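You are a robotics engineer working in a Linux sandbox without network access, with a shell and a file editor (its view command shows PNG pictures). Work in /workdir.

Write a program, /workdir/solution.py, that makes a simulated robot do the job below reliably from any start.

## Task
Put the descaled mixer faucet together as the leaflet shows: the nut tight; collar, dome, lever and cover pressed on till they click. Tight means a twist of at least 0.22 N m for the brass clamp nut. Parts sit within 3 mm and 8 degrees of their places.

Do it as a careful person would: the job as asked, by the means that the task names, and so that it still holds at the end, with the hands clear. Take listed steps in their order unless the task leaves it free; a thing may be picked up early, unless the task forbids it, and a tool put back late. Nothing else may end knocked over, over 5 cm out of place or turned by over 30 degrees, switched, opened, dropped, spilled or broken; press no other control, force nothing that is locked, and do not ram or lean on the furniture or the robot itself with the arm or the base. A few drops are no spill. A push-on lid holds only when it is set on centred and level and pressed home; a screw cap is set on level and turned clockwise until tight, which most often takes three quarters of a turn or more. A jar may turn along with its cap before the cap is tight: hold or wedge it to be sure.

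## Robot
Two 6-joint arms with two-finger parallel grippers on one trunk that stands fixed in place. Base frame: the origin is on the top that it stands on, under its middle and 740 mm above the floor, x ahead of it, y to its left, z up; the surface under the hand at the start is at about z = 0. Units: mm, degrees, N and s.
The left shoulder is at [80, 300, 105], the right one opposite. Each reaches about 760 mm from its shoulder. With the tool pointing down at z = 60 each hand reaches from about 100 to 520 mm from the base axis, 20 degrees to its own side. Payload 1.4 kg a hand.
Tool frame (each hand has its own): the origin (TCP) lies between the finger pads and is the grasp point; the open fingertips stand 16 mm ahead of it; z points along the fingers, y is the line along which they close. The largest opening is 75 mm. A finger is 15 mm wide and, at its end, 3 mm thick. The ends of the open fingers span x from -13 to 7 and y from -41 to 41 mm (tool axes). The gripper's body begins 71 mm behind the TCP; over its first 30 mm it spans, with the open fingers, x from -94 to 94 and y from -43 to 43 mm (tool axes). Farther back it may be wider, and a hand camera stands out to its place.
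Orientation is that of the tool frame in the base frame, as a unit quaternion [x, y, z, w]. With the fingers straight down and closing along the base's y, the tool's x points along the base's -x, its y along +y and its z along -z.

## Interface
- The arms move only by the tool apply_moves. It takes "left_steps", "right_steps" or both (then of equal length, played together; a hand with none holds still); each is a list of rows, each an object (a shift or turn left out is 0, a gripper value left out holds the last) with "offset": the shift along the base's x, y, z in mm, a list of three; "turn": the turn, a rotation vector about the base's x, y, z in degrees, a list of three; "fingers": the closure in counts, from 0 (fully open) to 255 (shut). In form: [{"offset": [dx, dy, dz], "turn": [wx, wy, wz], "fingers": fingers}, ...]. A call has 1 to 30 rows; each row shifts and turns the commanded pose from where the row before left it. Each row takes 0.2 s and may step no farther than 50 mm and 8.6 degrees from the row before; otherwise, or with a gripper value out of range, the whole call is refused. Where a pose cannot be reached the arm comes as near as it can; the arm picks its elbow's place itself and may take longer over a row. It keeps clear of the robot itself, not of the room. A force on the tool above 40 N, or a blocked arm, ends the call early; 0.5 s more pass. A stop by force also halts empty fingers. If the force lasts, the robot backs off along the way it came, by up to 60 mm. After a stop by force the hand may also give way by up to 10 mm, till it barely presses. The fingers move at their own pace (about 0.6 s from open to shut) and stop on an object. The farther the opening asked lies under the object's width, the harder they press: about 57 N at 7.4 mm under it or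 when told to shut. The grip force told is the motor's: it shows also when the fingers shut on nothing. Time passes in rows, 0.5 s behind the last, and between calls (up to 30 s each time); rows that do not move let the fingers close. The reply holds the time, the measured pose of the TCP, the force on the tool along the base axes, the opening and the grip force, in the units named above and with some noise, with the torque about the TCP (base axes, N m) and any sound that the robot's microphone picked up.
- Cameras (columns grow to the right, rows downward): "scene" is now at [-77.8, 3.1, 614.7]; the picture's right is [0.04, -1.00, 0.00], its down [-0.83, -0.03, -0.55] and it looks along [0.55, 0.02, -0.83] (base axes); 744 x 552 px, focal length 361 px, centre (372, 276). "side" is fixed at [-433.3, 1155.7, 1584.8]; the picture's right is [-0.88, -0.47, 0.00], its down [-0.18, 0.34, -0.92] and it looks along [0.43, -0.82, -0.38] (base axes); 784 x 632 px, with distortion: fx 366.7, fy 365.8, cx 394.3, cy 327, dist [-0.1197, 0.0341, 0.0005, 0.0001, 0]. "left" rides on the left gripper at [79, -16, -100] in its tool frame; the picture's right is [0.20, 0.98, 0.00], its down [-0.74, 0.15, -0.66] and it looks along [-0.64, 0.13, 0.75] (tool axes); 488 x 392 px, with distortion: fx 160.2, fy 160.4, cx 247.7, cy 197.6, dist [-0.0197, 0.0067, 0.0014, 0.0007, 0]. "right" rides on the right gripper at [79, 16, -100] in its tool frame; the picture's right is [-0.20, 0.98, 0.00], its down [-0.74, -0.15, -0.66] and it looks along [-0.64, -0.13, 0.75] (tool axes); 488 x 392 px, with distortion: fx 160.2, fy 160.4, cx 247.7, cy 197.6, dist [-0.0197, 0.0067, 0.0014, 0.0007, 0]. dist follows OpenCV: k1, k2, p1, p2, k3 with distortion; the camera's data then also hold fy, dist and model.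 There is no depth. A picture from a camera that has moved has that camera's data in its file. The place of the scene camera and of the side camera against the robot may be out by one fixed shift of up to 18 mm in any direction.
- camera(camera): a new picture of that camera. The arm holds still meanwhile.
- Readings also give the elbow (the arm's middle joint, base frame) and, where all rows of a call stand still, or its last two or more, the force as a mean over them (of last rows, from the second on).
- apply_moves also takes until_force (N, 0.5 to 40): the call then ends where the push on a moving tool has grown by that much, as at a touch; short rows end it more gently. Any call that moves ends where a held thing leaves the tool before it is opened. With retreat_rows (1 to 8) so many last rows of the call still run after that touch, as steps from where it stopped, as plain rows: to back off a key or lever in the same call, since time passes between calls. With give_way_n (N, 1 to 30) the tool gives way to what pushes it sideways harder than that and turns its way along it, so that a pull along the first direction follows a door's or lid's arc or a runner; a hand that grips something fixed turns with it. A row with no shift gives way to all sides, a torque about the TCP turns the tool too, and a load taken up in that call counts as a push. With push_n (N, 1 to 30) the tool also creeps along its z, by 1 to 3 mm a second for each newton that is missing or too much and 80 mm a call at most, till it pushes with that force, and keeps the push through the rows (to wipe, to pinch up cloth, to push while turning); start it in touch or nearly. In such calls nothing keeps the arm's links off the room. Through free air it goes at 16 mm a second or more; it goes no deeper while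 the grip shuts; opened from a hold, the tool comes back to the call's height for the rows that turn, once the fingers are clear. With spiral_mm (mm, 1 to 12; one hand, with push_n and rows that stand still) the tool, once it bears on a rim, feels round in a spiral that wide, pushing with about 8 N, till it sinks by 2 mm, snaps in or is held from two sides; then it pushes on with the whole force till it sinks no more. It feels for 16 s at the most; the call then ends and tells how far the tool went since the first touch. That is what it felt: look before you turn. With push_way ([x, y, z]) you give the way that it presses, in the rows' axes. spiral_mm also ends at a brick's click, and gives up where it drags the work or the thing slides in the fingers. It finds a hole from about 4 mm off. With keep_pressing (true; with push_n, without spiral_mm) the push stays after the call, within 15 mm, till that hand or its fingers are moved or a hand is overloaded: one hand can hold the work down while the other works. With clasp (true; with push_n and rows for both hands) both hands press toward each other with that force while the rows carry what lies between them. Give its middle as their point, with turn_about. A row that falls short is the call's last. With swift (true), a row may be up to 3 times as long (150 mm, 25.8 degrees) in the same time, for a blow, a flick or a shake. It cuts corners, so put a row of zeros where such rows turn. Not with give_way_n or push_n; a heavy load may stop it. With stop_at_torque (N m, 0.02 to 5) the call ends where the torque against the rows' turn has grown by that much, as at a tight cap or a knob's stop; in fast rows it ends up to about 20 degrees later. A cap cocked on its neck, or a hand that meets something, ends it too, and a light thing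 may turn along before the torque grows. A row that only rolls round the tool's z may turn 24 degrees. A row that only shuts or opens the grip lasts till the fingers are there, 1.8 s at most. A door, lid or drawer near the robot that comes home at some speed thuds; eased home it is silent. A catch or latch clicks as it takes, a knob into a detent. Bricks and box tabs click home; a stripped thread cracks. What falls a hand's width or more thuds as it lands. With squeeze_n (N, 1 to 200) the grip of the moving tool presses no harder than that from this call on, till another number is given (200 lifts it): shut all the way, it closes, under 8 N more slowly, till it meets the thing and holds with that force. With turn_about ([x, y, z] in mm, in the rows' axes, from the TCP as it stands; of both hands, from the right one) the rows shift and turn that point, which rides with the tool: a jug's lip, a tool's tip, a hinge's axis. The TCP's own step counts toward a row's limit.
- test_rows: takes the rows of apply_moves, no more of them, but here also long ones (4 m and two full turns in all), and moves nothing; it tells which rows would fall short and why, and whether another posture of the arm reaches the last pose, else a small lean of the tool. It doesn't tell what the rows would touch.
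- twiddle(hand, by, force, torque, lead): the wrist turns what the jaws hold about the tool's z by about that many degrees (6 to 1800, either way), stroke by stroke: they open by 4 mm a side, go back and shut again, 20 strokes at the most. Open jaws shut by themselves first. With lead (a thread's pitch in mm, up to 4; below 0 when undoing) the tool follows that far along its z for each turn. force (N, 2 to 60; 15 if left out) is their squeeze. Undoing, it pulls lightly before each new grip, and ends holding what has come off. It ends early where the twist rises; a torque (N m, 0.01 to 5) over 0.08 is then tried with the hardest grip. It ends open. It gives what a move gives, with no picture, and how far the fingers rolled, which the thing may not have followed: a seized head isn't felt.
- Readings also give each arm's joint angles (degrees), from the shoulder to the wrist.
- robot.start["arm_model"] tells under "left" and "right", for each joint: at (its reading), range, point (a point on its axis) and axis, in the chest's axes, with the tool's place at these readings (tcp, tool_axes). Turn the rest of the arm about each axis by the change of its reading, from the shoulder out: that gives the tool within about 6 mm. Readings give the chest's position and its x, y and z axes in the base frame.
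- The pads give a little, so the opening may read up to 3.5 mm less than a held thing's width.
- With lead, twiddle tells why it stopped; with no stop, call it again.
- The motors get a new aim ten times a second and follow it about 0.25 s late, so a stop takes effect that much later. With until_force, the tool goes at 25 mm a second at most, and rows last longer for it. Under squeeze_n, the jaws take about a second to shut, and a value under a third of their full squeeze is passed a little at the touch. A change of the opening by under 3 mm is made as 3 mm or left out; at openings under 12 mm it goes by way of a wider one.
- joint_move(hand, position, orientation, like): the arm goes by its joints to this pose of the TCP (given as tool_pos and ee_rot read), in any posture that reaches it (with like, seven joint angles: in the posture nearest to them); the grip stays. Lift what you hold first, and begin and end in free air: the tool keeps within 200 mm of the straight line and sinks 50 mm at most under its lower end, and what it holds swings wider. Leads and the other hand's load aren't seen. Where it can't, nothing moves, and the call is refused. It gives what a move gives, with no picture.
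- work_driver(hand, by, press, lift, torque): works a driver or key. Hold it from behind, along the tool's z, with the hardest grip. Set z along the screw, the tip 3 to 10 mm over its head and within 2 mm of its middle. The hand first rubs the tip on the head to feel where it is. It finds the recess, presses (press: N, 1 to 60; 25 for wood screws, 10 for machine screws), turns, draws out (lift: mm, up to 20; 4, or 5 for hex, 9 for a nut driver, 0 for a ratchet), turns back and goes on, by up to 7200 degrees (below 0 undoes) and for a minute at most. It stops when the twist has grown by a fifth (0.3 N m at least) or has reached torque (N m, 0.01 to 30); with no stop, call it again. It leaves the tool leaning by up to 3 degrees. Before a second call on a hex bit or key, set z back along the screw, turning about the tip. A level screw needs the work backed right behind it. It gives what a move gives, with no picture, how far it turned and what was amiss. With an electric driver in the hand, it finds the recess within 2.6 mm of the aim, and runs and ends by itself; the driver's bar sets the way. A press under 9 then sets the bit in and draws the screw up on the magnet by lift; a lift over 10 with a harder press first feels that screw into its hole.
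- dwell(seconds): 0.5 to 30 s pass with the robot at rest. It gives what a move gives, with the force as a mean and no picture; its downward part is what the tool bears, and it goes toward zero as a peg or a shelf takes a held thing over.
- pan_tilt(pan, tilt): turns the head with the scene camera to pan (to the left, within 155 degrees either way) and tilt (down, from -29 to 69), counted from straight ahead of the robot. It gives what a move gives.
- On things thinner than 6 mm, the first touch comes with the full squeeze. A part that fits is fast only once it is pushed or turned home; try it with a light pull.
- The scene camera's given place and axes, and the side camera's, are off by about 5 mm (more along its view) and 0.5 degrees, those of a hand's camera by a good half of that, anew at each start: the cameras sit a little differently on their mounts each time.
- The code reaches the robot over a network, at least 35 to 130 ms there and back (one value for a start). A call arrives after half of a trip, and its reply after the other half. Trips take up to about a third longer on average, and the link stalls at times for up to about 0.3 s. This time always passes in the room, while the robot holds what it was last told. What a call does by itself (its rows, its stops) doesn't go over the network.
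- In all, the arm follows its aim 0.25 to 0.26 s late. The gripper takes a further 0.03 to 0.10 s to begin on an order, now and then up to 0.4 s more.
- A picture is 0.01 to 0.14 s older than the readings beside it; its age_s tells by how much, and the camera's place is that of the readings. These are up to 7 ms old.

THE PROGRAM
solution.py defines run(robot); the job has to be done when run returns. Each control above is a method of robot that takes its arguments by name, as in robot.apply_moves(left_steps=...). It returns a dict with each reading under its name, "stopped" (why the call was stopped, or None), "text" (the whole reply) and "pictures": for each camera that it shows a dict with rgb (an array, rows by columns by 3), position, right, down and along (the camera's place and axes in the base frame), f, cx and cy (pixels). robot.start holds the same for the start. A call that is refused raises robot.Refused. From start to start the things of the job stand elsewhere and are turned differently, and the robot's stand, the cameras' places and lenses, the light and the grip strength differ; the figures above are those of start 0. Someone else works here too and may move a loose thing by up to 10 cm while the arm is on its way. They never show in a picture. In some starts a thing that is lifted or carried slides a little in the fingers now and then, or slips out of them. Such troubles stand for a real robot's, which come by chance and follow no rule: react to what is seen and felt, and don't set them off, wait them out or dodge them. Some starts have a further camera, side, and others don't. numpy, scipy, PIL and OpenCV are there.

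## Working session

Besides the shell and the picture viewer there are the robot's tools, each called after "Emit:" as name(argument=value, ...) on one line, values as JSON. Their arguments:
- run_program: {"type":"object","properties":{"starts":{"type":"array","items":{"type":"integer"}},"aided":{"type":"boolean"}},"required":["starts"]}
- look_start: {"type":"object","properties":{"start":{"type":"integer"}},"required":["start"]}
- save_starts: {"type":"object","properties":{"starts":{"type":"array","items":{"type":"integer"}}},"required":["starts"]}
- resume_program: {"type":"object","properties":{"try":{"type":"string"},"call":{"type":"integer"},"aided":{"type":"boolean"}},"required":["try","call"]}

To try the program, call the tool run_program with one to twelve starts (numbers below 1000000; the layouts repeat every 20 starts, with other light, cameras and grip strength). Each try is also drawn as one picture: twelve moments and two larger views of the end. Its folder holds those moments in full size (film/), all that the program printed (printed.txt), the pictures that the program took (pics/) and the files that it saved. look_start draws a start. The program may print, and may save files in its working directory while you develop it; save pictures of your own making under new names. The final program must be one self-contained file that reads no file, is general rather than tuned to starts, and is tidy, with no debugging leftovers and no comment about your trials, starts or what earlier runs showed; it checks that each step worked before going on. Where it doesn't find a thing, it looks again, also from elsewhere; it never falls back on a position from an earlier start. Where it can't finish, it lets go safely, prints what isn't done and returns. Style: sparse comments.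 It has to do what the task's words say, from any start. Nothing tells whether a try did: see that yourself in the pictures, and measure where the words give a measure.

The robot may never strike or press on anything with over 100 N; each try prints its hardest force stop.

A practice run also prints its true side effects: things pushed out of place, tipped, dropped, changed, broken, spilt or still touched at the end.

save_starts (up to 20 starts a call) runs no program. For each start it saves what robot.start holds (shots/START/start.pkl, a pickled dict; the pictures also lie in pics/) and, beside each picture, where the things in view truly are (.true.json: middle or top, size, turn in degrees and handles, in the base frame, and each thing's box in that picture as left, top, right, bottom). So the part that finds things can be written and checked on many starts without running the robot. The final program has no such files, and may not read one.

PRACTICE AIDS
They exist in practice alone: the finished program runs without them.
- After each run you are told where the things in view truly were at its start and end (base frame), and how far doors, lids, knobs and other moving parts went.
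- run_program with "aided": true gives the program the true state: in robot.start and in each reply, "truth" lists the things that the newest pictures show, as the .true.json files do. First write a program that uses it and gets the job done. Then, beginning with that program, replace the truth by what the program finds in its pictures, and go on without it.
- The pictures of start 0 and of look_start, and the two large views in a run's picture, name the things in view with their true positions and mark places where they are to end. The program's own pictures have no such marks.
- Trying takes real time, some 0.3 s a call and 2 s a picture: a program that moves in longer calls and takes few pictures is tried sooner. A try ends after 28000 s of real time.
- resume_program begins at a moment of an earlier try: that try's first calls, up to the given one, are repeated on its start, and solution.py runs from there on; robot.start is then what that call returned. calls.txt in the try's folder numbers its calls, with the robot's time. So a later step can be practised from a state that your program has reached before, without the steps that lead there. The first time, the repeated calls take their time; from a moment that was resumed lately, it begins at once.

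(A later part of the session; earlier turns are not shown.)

View /tmp/m4.png

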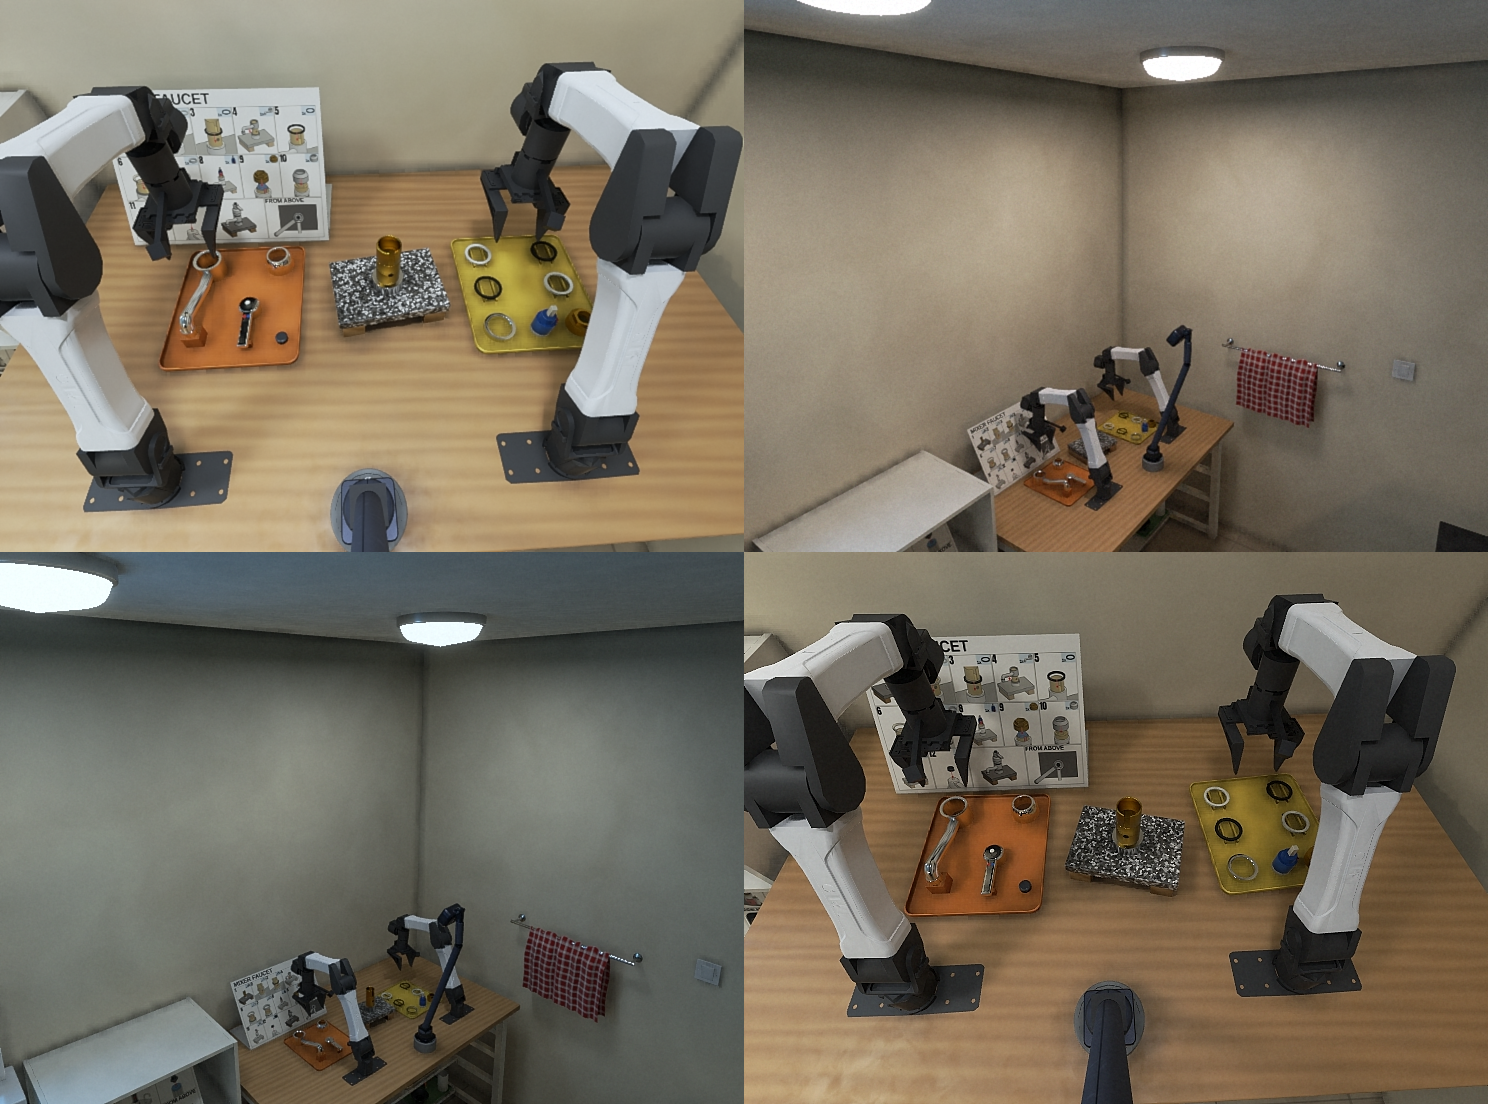

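View /tmp/m8.png

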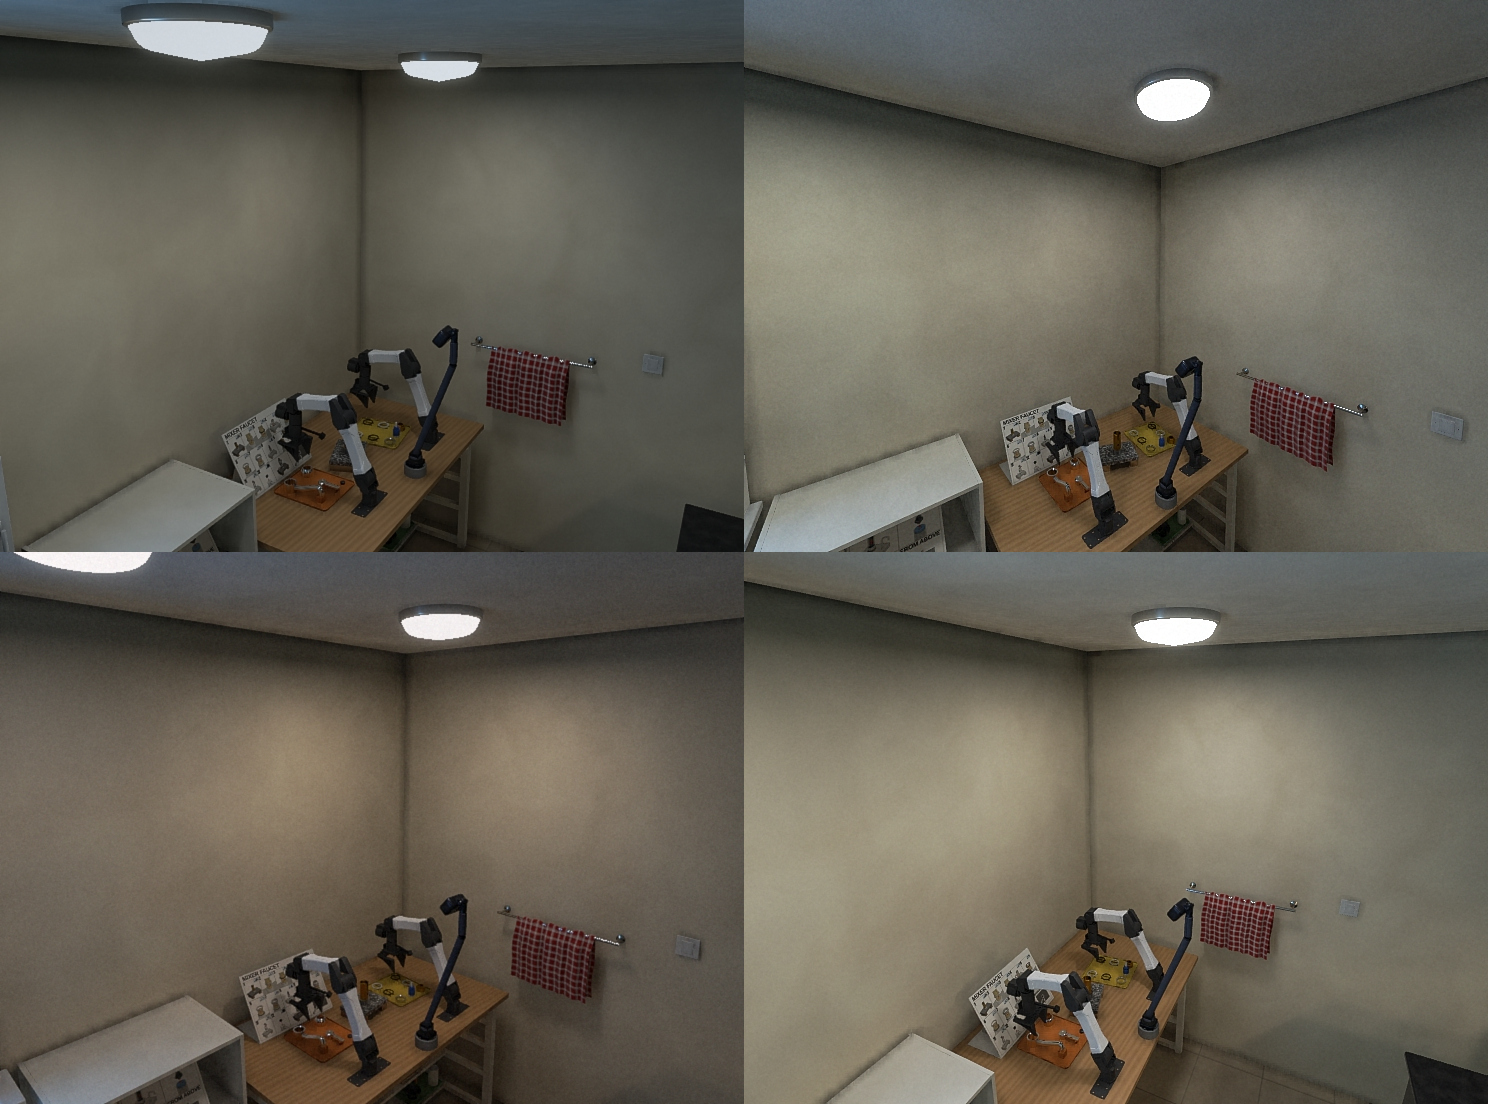

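Emit:
look_start(start=3)

```text
time: 0.0
left_tool_pos: [400.3, 291.7, 116.6]
left_ee_rot: [-0.003, 1.0, -0.011, 0.004]
left_ft_force: [0.6, -0.9, -0.4]
left_moment: [-0.01, -0.04, 0.02]
left_opening: 74.9
left_grasp_force: 0.1
left_joint angles: [0.7, 24.8, 0.0, 76.2, 78.6, 88.7, 1.0]
left_elbow: [190.9, 297.8, 345.1]
right_tool_pos: [204.0, -515.6, 122.3]
right_ee_rot: [0.009, 1.0, 0.008, -0.01]
right_ft_force: [-0.1, -0.6, 0.9]
right_moment: [0.0, 0.0, 0.0]
right_opening: 74.9
right_grasp_force: 0.0
right_joint angles: [-48.9, 4.4, 0.0, 100.9, 76.1, 90.2, -48.0]
right_elbow: [85.9, -330.1, 367.9]
chest position: [-0.2, -0.0, 105.0]
chest axes: [[1.0, 0.0, 0.0], [0.0, 1.0, 0.0], [0.0, 0.0, 1.0]]
head pan, tilt: [-12.8, 55.2]
pictures: runs/002_start3/pics/000_scene.png, runs/002_start3/pics/000_right.png, runs/002_start3/pics/000_left.png, runs/002_start3/pics/000_side.png
```

```bash
cd /workdir; python3 -c "
from PIL import Image
im=Image.open('shots/3/pics/000_scene.png').crop((130,90,370,270)).resize((1440,1080),Image.LANCZOS); im.save('/tmp/a.png')
"; cat shots/3/pics/000_left.true.json; ls; ls pics
```

```text
{"time_s": 0.0, "things": [{"name": "faucet body", "centre": [302.0, -145.0, 80.0], "size": [200.0, 140.0, 159.0], "yaw": -95.0, "tilt": 0, "foot_top_z": [0.0, 159.0]}, {"name": "white glide ring", "centre": [400.0, -333.0, 15.0], "size": [53.0, 53.0, 5.0], "yaw": -79.0, "tilt": 0, "foot_top_z": [12.0, 17.0]}, {"name": "black seal ring", "centre": [428.0, -470.0, 15.0], "size": [53.0, 53.0, 5.0], "yaw": -79.0, "tilt": 0, "foot_top_z": [12.0, 17.0]}, {"name": "swivel spout", "centre": [320.0, 195.0, 39.0], "size": [53.0, 194.0, 71.0], "yaw": -90.0, "tilt": 0, "foot_top_z": [4.0, 75.0], "box": [123, -1, 197, 155]}, {"name": "black seal ring", "centre":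 [317.0, -350.0, 15.0], "size": [53.0, 53.0, 5.0], "yaw": -79.0, "tilt": 0, "foot_top_z": [12.0, 17.0]}, {"name": "white glide ring", "centre": [344.0, -487.0, 15.0], "size": [53.0, 53.0, 5.0], "yaw": -79.0, "tilt": 0, "foot_top_z": [12.0, 17.0]}, {"name": "blue mixer cartridge", "centre": [242.0, -443.0, 41.0], "size": [35.0, 38.0, 73.0], "yaw": 11.0, "tilt": 0, "foot_top_z": [4.0, 77.0]}, {"name": "chrome collar", "centre": [231.0, -367.0, 10.0], "size": [55.0, 55.0, 12.0], "yaw": -79.0, "tilt": 0, "foot_top_z": [4.0, 16.0]}, {"name": "brass clamp nut", "centre": [260.0, -515.0, 18.0], "size": [48.0, 48.0, 28.0], "yaw": -79.0, "tilt": 0, "foot_top_z": [4.0, 32.0]}, {"name": "chrome dome", "centre": [401.0, 60.0, 21.0], "size": [55.0, 55.0, 34.0], "yaw": -90.0, "tilt": 0, "foot_top_z": [4.0, 38.0], "box": [8, 85, 92, 142]}, {"name": "mixer lever", "centre": [258.0, 105.0, 20.0], "size": [38.0, 104.0, 32.0], "yaw": -90.0, "tilt": 0, "foot_top_z": [4.0, 36.0], "box": [17, -6, 76, 13]}, {"name": "grey screw cover", "centre": [228.0, 42.0, 10.0], "size": [22.0, 22.0, 11.0], "yaw": -90.0, "tilt": 0, "foot_top_z": [4.0, 15.0]}, {"name": "yellow tray", "centre": [330.0, -419.0, 6.0], "size": [240.0, 270.0, 12.0], "yaw": -79.0, "tilt": 0, "foot_top_z": [0.0, 12.0]}, {"name": "orange tray", "centre": [313.0, 130.0, 17.0], "size": [240.0, 270.0, 34.0], "yaw": -90.0, "tilt": 0, "foot_top_z": [0.0, 34.0], "box": [-10, -9, 223, 168]}, {"name": "faucet leaflet", "centre": [565.0, 114.0, 133.0], "size": [420.0, 193.0, 265.0], "yaw": -90.0, "tilt": 0, "foot_top_z": [0.0, 265.0], "box": [-12, 150, 260, 407]}]}pics
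runs
shots
start0
```

View /tmp/a.png

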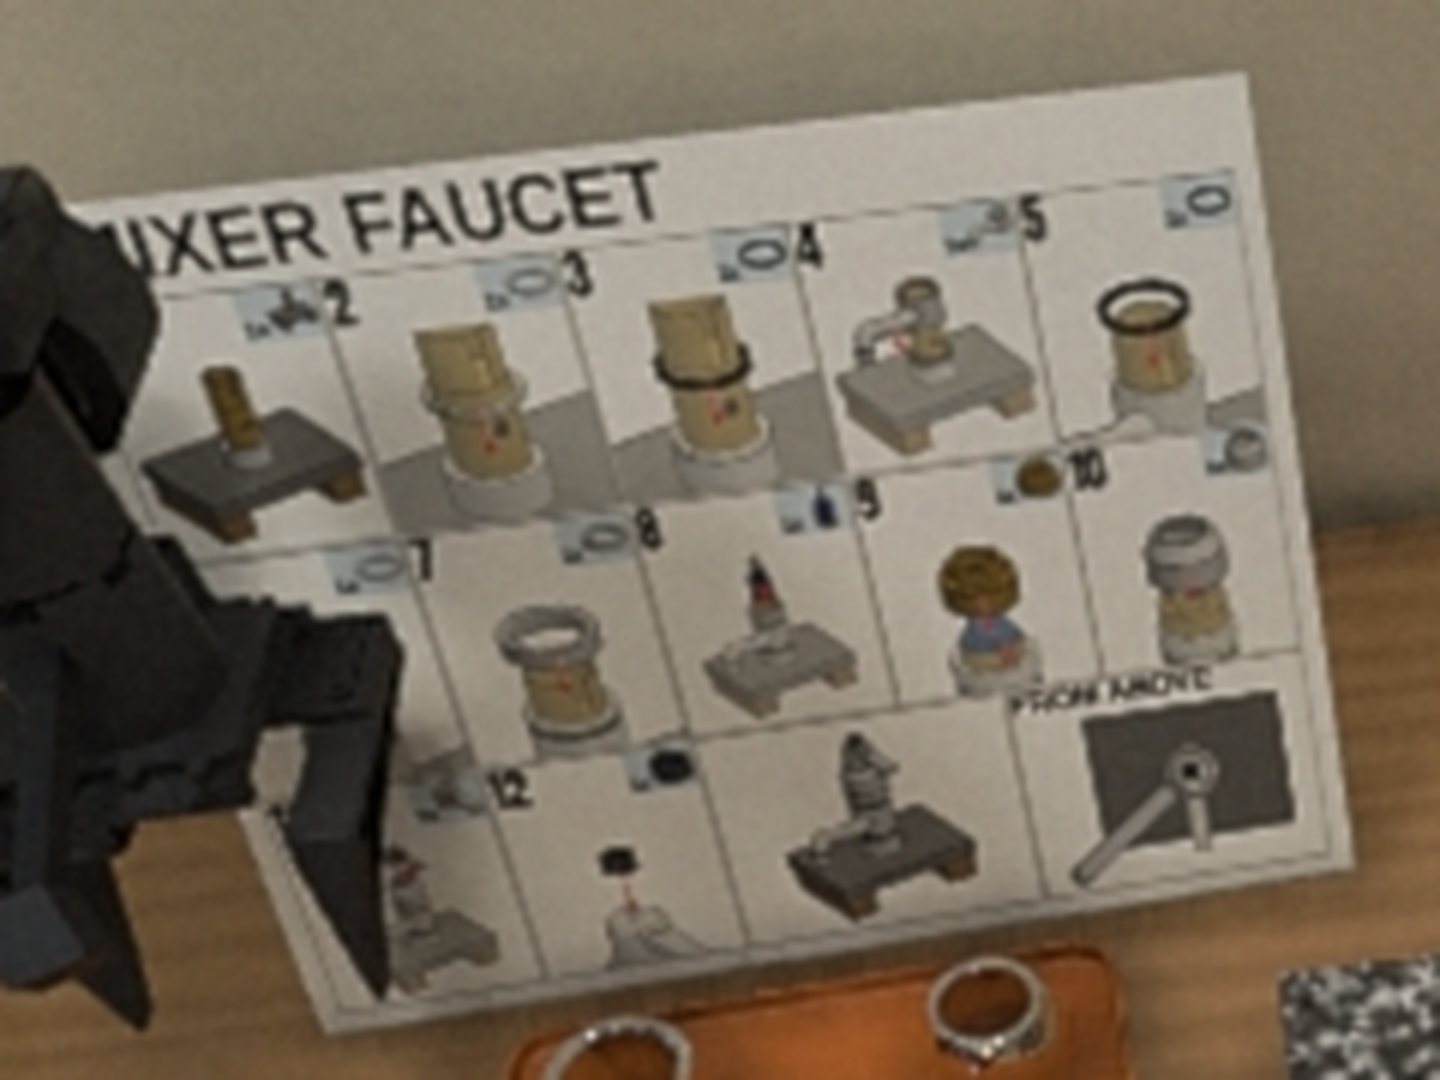

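```bash
mkdir -p /workdir/dev && cd /workdir/dev && cat > kin.py <<'EOF'
import numpy as np
from scipy.spatial.transform import Rotation as Rot
from scipy.optimize import least_squares
J=[0,1,3,4,5,6]
def rv(v): return Rot.from_rotvec(np.radians(v)).as_matrix()
def Rz(a): return rv([0,0,a])
def Ry(a): return rv([0,a,0])
def Rx(a): return rv([a,0,0])
DOWN=np.diag([-1.,1,-1])
def ori(yaw,tilt): return Rz(yaw)@Ry(-tilt)@DOWN
class Arm:
    def __init__(s,start,hand):
        m=start['arm_model'][hand]
        s.at=np.array(m['at'])[J]; s.rng=np.array(m['range'])[J]
        s.pt=np.array(m['point'])[J]+start['chest position']; s.ax=np.array(m['axis'])[J]
        s.ax/=np.linalg.norm(s.ax,axis=1)[:,None]
        s.p0=np.array(m['tcp'])+start['chest position']; s.R0=Rot.from_matrix(np.array(m['tool_axes']).T).as_matrix()
    def fk(s,q):
        R=np.eye(3);t=np.zeros(3)
        for i in range(6):
            Q=rv(s.ax[i]*(q[i]-s.at[i])); t=t+R@(s.pt[i]-Q@s.pt[i]); R=R@Q
        return R@s.p0+t,R@s.R0
    def ik(s,p,R,q0=None,lim=True):
        q0=s.at if q0 is None else q0
        def f(q):
            a,B=s.fk(q); return np.r_[a-p,200*Rot.from_matrix(B@R.T).as_rotvec()]
        r=least_squares(f,q0)
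        return r.x,np.linalg.norm(r.fun),min((r.x-s.rng[:,0]).min(),(s.rng[:,1]-r.x).min())
EOF
python3 -c "
from kin import *
import pickle
np.set_printoptions(precision=0,suppress=True)
st=pickle.load(open('../shots/0/start.pkl','rb'))
A=Arm(st,'right')
print(A.fk(A.at))
for r in [300,400,460]:
  for z in [170,200,250]:
    print('r',r,'z',z)
    for yaw in [0,30,60,90,110]:
      out=[]
      for tilt in [0,10,20,30,45,-20,-40,-55]:
        q,e,m=A.ik(np.array([60+r,-300,z]),ori(yaw,tilt),np.array([0,25,70,80,90,yaw*-1.0]))
        out.append(f'{tilt}:{m:.0f}' if e<1 else f'{tilt}:X')
      print('   yaw',yaw,out)
"

```

```text
(array([ 399., -293.,  122.]), array([[-1.,  0., -0.],
       [ 0.,  1.,  0.],
       [ 0.,  0., -1.]]))
r 300 z 170
   yaw 0 ['0:-0', '10:11', '20:22', '30:34', '45:51', '-20:-23', '-40:X', '-55:X']
   yaw 30 ['0:0', '10:10', '20:19', '30:29', '45:44', '-20:-20', '-40:-40', '-55:-57']
   yaw 60 ['0:1', '10:6', '20:11', '30:15', '45:20', '-20:-11', '-40:-24', '-55:-33']
   yaw 90 ['0:2', '10:1', '20:-0', '30:-3', '45:-10', '-20:1', '-40:-4', '-55:-10']
   yaw 110 ['0:2', '10:-2', '20:-8', '30:-14', '45:-26', '-20:8', '-40:11', '-55:10']
r 300 z 200
   yaw 0 ['0:-8', '10:4', '20:15', '30:27', '45:44', '-20:-34', '-40:X', '-55:X']
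   yaw 30 ['0:-8', '10:2', '20:12', '30:22', '45:37', '-20:-29', '-40:X', '-55:X']
   yaw 60 ['0:-7', '10:-1', '20:4', '30:8', '45:13', '-20:-19', '-40:-31', '-55:-40']
   yaw 90 ['0:-5', '10:-6', '20:-8', '30:-10', '45:-17', '-20:-7', '-40:-11', '-55:-17']
   yaw 110 ['0:-5', '10:-10', '20:-15', '30:-22', '45:-33', '-20:1', '-40:4', '-55:4']
r 300 z 250
   yaw 0 ['0:-25', '10:-10', '20:3', '30:15', '45:34', '-20:X', '-40:X', '-55:X']
   yaw 30 ['0:-24', '10:-12', '20:-0', '30:10', '45:26', '-20:X', '-40:X', '-55:X']
   yaw 60 ['0:-21', '10:-15', '20:-9', '30:-5', '45:1', '-20:-36', '-40:-49', '-55:-76']
   yaw 90 ['0:-19', '10:-20', '20:-22', '30:-25', '45:-31', '-20:-20', '-40:-23', '-55:-28']
   yaw 110 ['0:-18', '10:-24', '20:-30', '30:-37', '45:-50', '-20:-11', '-40:-7', '-55:-8']
r 400 z 170
   yaw 0 ['0:X', '10:1', '20:18', '30:34', '45:56', '-20:X', '-40:X', '-55:X']
   yaw 30 ['0:X', '10:-0', '20:15', '30:28', '45:48', '-20:X', '-40:X', '-55:X']
   yaw 60 ['0:-14', '10:-4', '20:5', '30:12', '45:22', '-20:X', '-40:X', '-55:X']
   yaw 90 ['0:-8', '10:-9', '20:-10', '30:-12', '45:-19', '-20:-8', '-40:-12', '-55:-19']
   yaw 110 ['0:-5', '10:-12', '20:-20', '30:-33', '45:X', '-20:5', '-40:12', '-55:16']
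r 400 z 200
   yaw 0 ['0:X', '10:-11', '20:10', '30:26', '45:49', '-20:X', '-40:X', '-55:X']
   yaw 30 ['0:X', '10:-12', '20:6', '30:21', '45:42', '-20:X', '-40:X', '-55:X']
   yaw 60 ['0:X', '10:-16', '20:-5', '30:4', '45:15', '-20:X', '-40:X', '-55:X']
   yaw 90 ['0:-19', '10:-21', '20:-22', '30:-25', '45:-32', '-20:-19', '-40:-21', '-55:-27']
   yaw 110 ['0:-15', '10:-24', '20:X', '30:X', '45:X', '-20:-3', '-40:5', '-55:9']
r 400 z 250
   yaw 0 ['0:X', '10:X', '20:-11', '30:13', '45:38', '-20:X', '-40:X', '-55:X']
   yaw 30 ['0:X', '10:X', '20:X', '30:6', '45:30', '-20:X', '-40:X', '-55:X']
   yaw 60 ['0:X', '10:X', '20:X', '30:-17', '45:1', '-20:X', '-40:X', '-55:X']
   yaw 90 ['0:X', '10:X', '20:X', '30:X', '45:X', '-20:X', '-40:X', '-55:X']
   yaw 110 ['0:X', '10:X', '20:X', '30:X', '45:X', '-20:-20', '-40:-8', '-55:-3']
r 460 z 170
   yaw 0 ['0:X', '10:X', '20:8', '30:29', '45:55', '-20:X', '-40:X', '-55:X']
   yaw 30 ['0:X', '10:X', '20:3', '30:23', '45:47', '-20:X', '-40:X', '-55:X']
   yaw 60 ['0:X', '10:X', '20:X', '30:2', '45:18', '-20:X', '-40:X', '-55:X']
   yaw 90 ['0:X', '10:X', '20:X', '30:X', '45:X', '-20:X', '-40:X', '-55:X']
   yaw 110 ['0:X', '10:X', '20:X', '30:X', '45:X', '-20:-4', '-40:7', '-55:13']
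r 460 z 200
   yaw 0 ['0:X', '10:X', '20:X', '30:21', '45:48', '-20:X', '-40:X', '-55:X']
   yaw 30 ['0:X', '10:X', '20:X', '30:13', '45:40', '-20:X', '-40:X', '-55:X']
   yaw 60 ['0:X', '10:X', '20:X', '30:X', '45:9', '-20:X', '-40:X', '-55:X']
   yaw 90 ['0:X', '10:X', '20:X', '30:X', '45:X', '-20:X', '-40:X', '-55:X']
   yaw 110 ['0:X', '10:X', '20:X', '30:X', '45:X', '-20:-21', '-40:-1', '-55:6']
r 460 z 250
   yaw 0 ['0:X', '10:X', '20:X', '30:X', '45:36', '-20:X', '-40:X', '-55:X']
   yaw 30 ['0:X', '10:X', '20:X', '30:X', '45:26', '-20:X', '-40:X', '-55:X']
   yaw 60 ['0:X', '10:X', '20:X', '30:X', '45:X', '-20:X', '-40:X', '-55:X']
   yaw 90 ['0:X', '10:X', '20:X', '30:X', '45:X', '-20:X', '-40:X', '-55:X']
   yaw 110 ['0:X', '10:X', '20:X', '30:X', '45:X', '-20:X', '-40:X', '-55:-7']
```

```bash
cd /workdir/dev && cat > base.py <<'EOF'
import pickle, os
class Bot:
    def __init__(s,robot):
        s.r=robot; s.last=robot.start; s.log=[]
        s.cmd={h:s.pose(h) for h in('left','right')}
    def pose(s,h,rep=None):
        rep=rep or s.last
        return np.array(rep[h+'_tool_pos'],float),Rot.from_quat(rep[h+'_ee_rot']).as_matrix()
    def call(s,name,**kw):
        rep=getattr(s.r,name)(**kw)
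        if 'left_tool_pos' in rep: s.last=rep
        return rep
    def rows(s,dp,dR,step=30,turn=6,n=1):
        w=np.degrees(Rot.from_matrix(dR).as_rotvec())
        n=int(max(n,np.ceil(np.linalg.norm(dp)/step),np.ceil(np.linalg.norm(w)/turn)))
        return [{'offset':list(dp/n),'turn':list(w/n)} for _ in range(n)]
    def go(s,h,p,R,step=30,turn=6,fingers=None,**kw):
        p=np.array(p,float); p0,R0=s.cmd[h]
        rows=s.rows(p-p0,R@R0.T,step,turn)
        if fingers is not None: rows[0]['fingers']=fingers
        for i in range(0,len(rows),30):
            rep=s.call('apply_moves',**{h+'_steps':rows[i:i+30]},**kw)
        s.cmd[h]=(p,R)
        a,B=s.pose(h)
        print(h,'go',np.round(p),'err',np.round(a-p,1),np.round(np.degrees(Rot.from_matrix(B@R.T).as_rotvec()),1),'F',rep[h+'_ft_force'],rep['stopped'],list(rep['pictures']) if 'pictures' in rep else None)
        return rep
    def snap(s,cam,tag=''):
        rep=s.call('camera',camera=cam)
        d={k:v for k,v in rep.items()}; d['tag']=tag; d['cam']=cam
        s.log.append(d)
        return rep
    def save(s,name='log.pkl'):
        pickle.dump({'start':dict(s.r.start),'log':s.log},open(name,'wb'))
EOF
cat > ex1.py <<'EOF'
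def run(robot):
    b=Bot(robot)
    print(os.getcwd(), os.path.exists('/workdir/dev'), [k for k in dir(robot) if k[0]!='_'])
    T={t['name']:t for t in robot.start['truth']}
    L=np.array(T['faucet leaflet']['centre']); B=np.array(T['faucet body']['centre'])
    r=b.go('left',[380,290,200],ori(0,45)); print(r['text'])
    r=b.snap('scene'); print(r['text']); print(r.keys()); print(r['truth'][0])
    for dy,z in [(120,250),(0,250),(-120,250),(-120,170),(0,170),(120,170)]:
        b.go('left',[L[0]-90+(z-200)*.5,L[1]+dy,z],ori(0,50))
        b.snap('left','leaflet')
    b.go('left',[330,380,220],ori(0,45))
    b.snap('scene')
    b.save()
EOF
cat kin.py base.py ex1.py > ../solution.py
```

```text
(no output)
```

Emit:
run_program(starts=[4], aided=true)

```text
start 4: the program ran to its end; ended at 15 s after 16 calls; force stops 0; side effects: none; picture: runs/003_start4/film.png
truly, at the start (base frame, mm): faucet body middle [357.0, -53.0, 80.0], turned -82.0 degrees; white glide ring middle [447.0, -252.0, 15.0], turned -90.0 degrees; black seal ring middle [448.0, -392.0, 15.0], turned -90.0 degrees; swivel spout middle [370.0, 295.0, 39.0], turned -90.0 degrees; black seal ring middle [362.0, -252.0, 15.0], turned -90.0 degrees; white glide ring middle [363.0, -392.0, 15.0], turned -90.0 degrees; blue mixer cartridge middle [270.0, -329.0, 41.0], turned 0.0 degrees; chrome collar middle [275.0, -253.0, 10.0], turned -90.0 degrees; brass clamp nut middle [275.0, -403.0, 18.0], turned -90.0 degrees; chrome dome middle [451.0, 160.0, 21.0], turned -90.0 degrees; mixer lever middle [308.0, 205.0, 20.0], turned -90.0 degrees; grey screw cover middle [278.0, 142.0, 10.0], turned -90.0 degrees; yellow tray middle [362.0, -322.0, 6.0], turned -90.0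 degrees; orange tray middle [363.0, 230.0, 17.0], turned -90.0 degrees; faucet leaflet middle [618.0, 268.0, 133.0], turned -92.0 degrees; address label middle [340.0, 500.0, -225.0], turned -90.0 degrees
truly, at the end (base frame, mm): faucet body middle [357.0, -53.0, 80.0], turned -82.0 degrees; white glide ring middle [447.0, -252.0, 15.0], turned -90.0 degrees; black seal ring middle [448.0, -392.0, 15.0], turned -90.0 degrees; swivel spout middle [370.0, 295.0, 39.0], turned -90.0 degrees; black seal ring middle [362.0, -252.0, 15.0], turned -90.0 degrees; white glide ring middle [363.0, -392.0, 15.0], turned -90.0 degrees; blue mixer cartridge middle [270.0, -329.0, 41.0], turned 0.0 degrees; chrome collar middle [275.0, -253.0, 10.0], turned -90.0 degrees; brass clamp nut middle [275.0, -403.0, 18.0], turned -90.0 degrees; chrome dome middle [451.0, 160.0, 21.0], turned -90.0 degrees; mixer lever middle [308.0, 205.0, 20.0], turned -90.0 degrees; grey screw cover middle [278.0, 142.0, 10.0], turned -90.0 degrees; yellow tray middle [362.0, -322.0, 6.0], turned -90.0 degrees; orange tray middle [363.0, 230.0, 17.0], turned -90.0 degrees; faucet leaflet middle [618.0, 268.0, 133.0], turned -92.0 degrees
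/workdir/runs/003_start4 True ['Refused', 'start']
left go [380. 290. 200.] err [-1.9  0.7 -2. ] [-0.1  1.7 -0.8] F [5.5, 2.1, 5.2] None []
time: 2.4
left_tool_pos: [378.1, 290.7, 198.0]
left_ee_rot: [0.006, 0.929, -0.003, 0.369]
left_ft_force: [5.5, 2.1, 5.2]
left_moment: [-0.05, 0.2, -0.12]
left_opening: 75.0
left_grasp_force: 0.0
left_joint angles: [1.9, -18.1, 0.0, 111.1, 43.8, 90.7, 0.9]
left_elbow: [-2.1, 301.9, 356.0]
right_tool_pos: [399.0, -292.0, 123.0]
right_ee_rot: [0.002, 1.0, 0.011, -0.004]
right_ft_force: [0.4, 0.2, 0.7]
right_moment: [0.04, 0.02, 0.0]
right_opening: 75.0
right_grasp_force: 0.0
right_joint angles: [0.7, 25.6, 0.0, 73.8, 81.2, 88.8, 0.9]
right_elbow: [193.9, -298.0, 342.9]
left joints allow a turn about the tool's z of: [120.0, -120.0]
chest position: [0.0, 0.1, 105.0]
chest axes: [[1.0, 0.0, 0.0], [0.0, 1.0, 0.0], [0.0, 0.0, 1.0]]
head pan, tilt: [-3.6, 52.4]
taken
dict_keys(['stopped', 'text', 'taken', 'truth', 'pictures'])
{'name': 'faucet body', 'centre': [357.0, -53.0, 80.0], 'size': [200.0, 140.0, 159.0], 'yaw': -82.0, 'tilt': 0, 'foot_top_z': [0.0, 159.0]}
left go [553. 388. 250.] err [ 1.7 -0.3  6.2] [ 0.4 -1.8  1. ] F [-9.2, -2.9, -8.0] None []
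left go [553. 268. 250.] err [ 3.3 -1.6 -4.8] [-0.2  0.6 -2.4] F [6.4, -0.8, 4.4] None []
left go [553. 148. 250.] err [ 0.7 -0.9  5. ] [-0.7 -1.1 -2.2] F [-10.2, 4.5, -8.3] None []
left go [513. 148. 170.] err [ -4.    3.  -17.9] [ 1.6  4.2 -1. ] F [8.5, -2.5, 2.7] None []
left go [513. 268. 170.] err [-0.7  2.2 -8.4] [0.3 1.9 1.9] F [9.4, -1.0, 4.1] None []
left go [513. 388. 170.] err [-8.   0.5 -6.4] [-0.3  1.4  1.9] F [-7.7, -2.9, -4.3] None []
left go [330. 380. 220.] err [10.5  5.2  5.2] [ 0.9 -2.1  1. ] F [3.5, 0.4, 2.7] None []
```

```bash
cd /workdir; ls -R runs/003_start4 | head -60; cat runs/003_start4/calls.txt; python3 -c "
import pickle,numpy as np
from PIL import Image
d=pickle.load(open('runs/003_start4/log.pkl','rb'))
im=Image.new('RGB',(488*3,392*2))
for i,l in enumerate([l for l in d['log'] if l['tag']=='leaflet']):
    im.paste(Image.fromarray(l['pictures']['left']['rgb'][::-1,::-1]),((i%3)*488,(i//3)*392))
im.save('/tmp/a.png')
Image.fromarray(d['log'][-1]['pictures']['scene']['rgb']).crop((100,80,350,260)).resize((1500,1080),Image.LANCZOS).save('/tmp/b.png')
"
```

```text
runs/003_start4:
calls.txt
film
film.png
log.pkl
pics
printed.txt
solution.py

runs/003_start4/film:
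00_0s.png
01_0s.png
02_3s.png
03_3s.png
04_8s.png
05_8s.png
06_15s.png
07_15s.png
08_15s.png
09_15s.png
10_15s.png
11_15s.png

runs/003_start4/pics:
000_left.json
000_left.png
000_right.json
000_right.png
000_scene.json
000_scene.png
000_side.json
000_side.png
002_scene.json
002_scene.png
004_left.json
004_left.png
006_left.json
006_left.png
009_left.json
009_left.png
011_left.json
011_left.png
013_left.json
013_left.png
015_left.json
015_left.png
018_scene.json
018_scene.png
1 2.4 s apply_moves
2 2.5 s camera
3 4.6 s apply_moves
4 4.8 s camera
5 6.2 s apply_moves
6 6.4 s camera
7 7.9 s apply_moves
8 8.0 s camera
9 9.3 s apply_moves
10 9.4 s camera
11 10.9 s apply_moves
12 11.0 s camera
13 12.5 s apply_moves
14 12.7 s camera
15 14.8 s apply_moves
16 14.9 s camera
```

View /tmp/a.png

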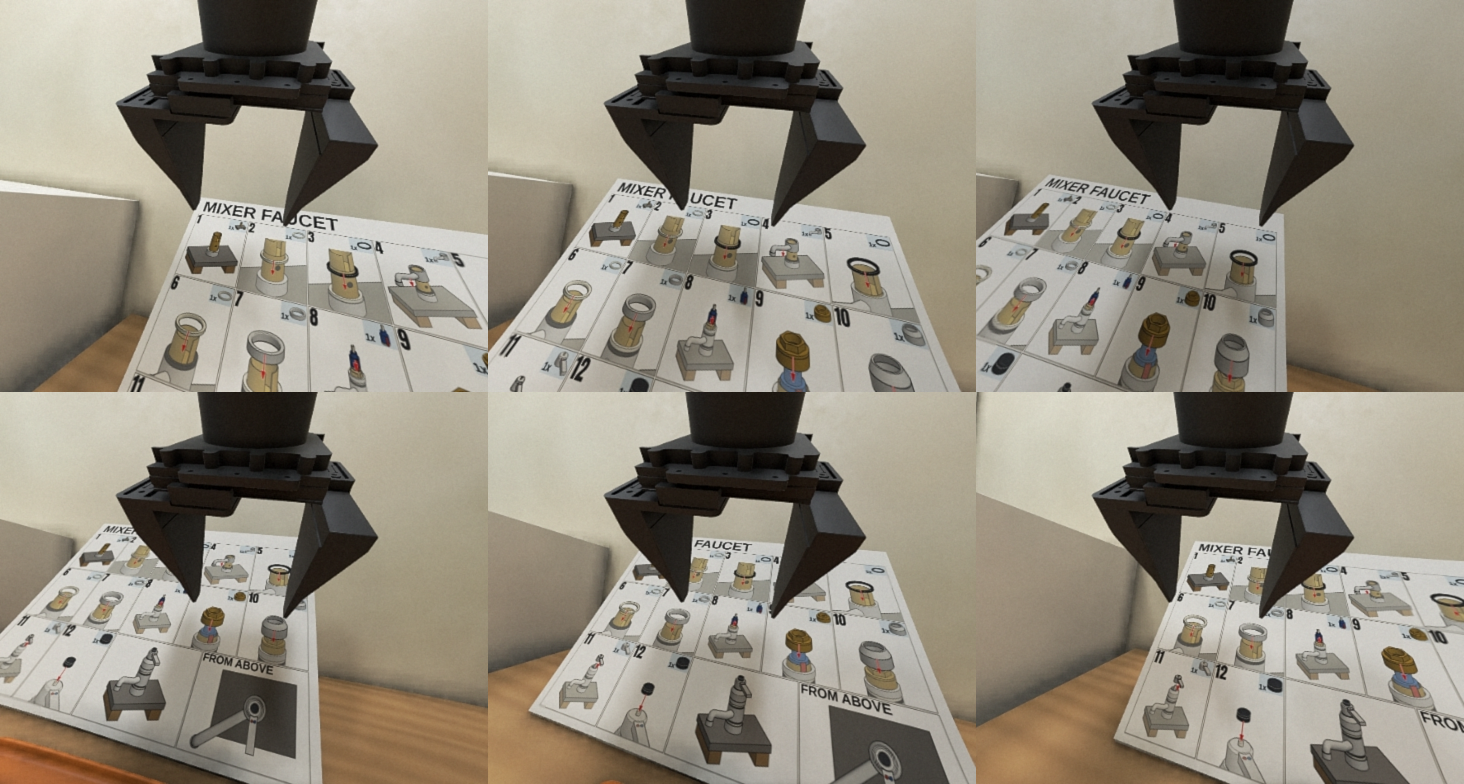

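```bash
cd /workdir; python3 -c "
import pickle,numpy as np,cv2
from PIL import Image
d=pickle.load(open('runs/003_start4/log.pkl','rb'))
L=[Image.fromarray(l['pictures']['left']['rgb'][::-1,::-1]) for l in d['log'] if l['tag']=='leaflet']
im=Image.new('RGB',(1600,1400))
im.paste(L[3].crop((0,200,330,392)).resize((1320,768),Image.LANCZOS),(0,0))
im.paste(L[1].crop((70,200,470,392)).resize((1300,624),Image.LANCZOS),(0,770))
im.save('/tmp/a.png')
"
```

```text
(no output)
```

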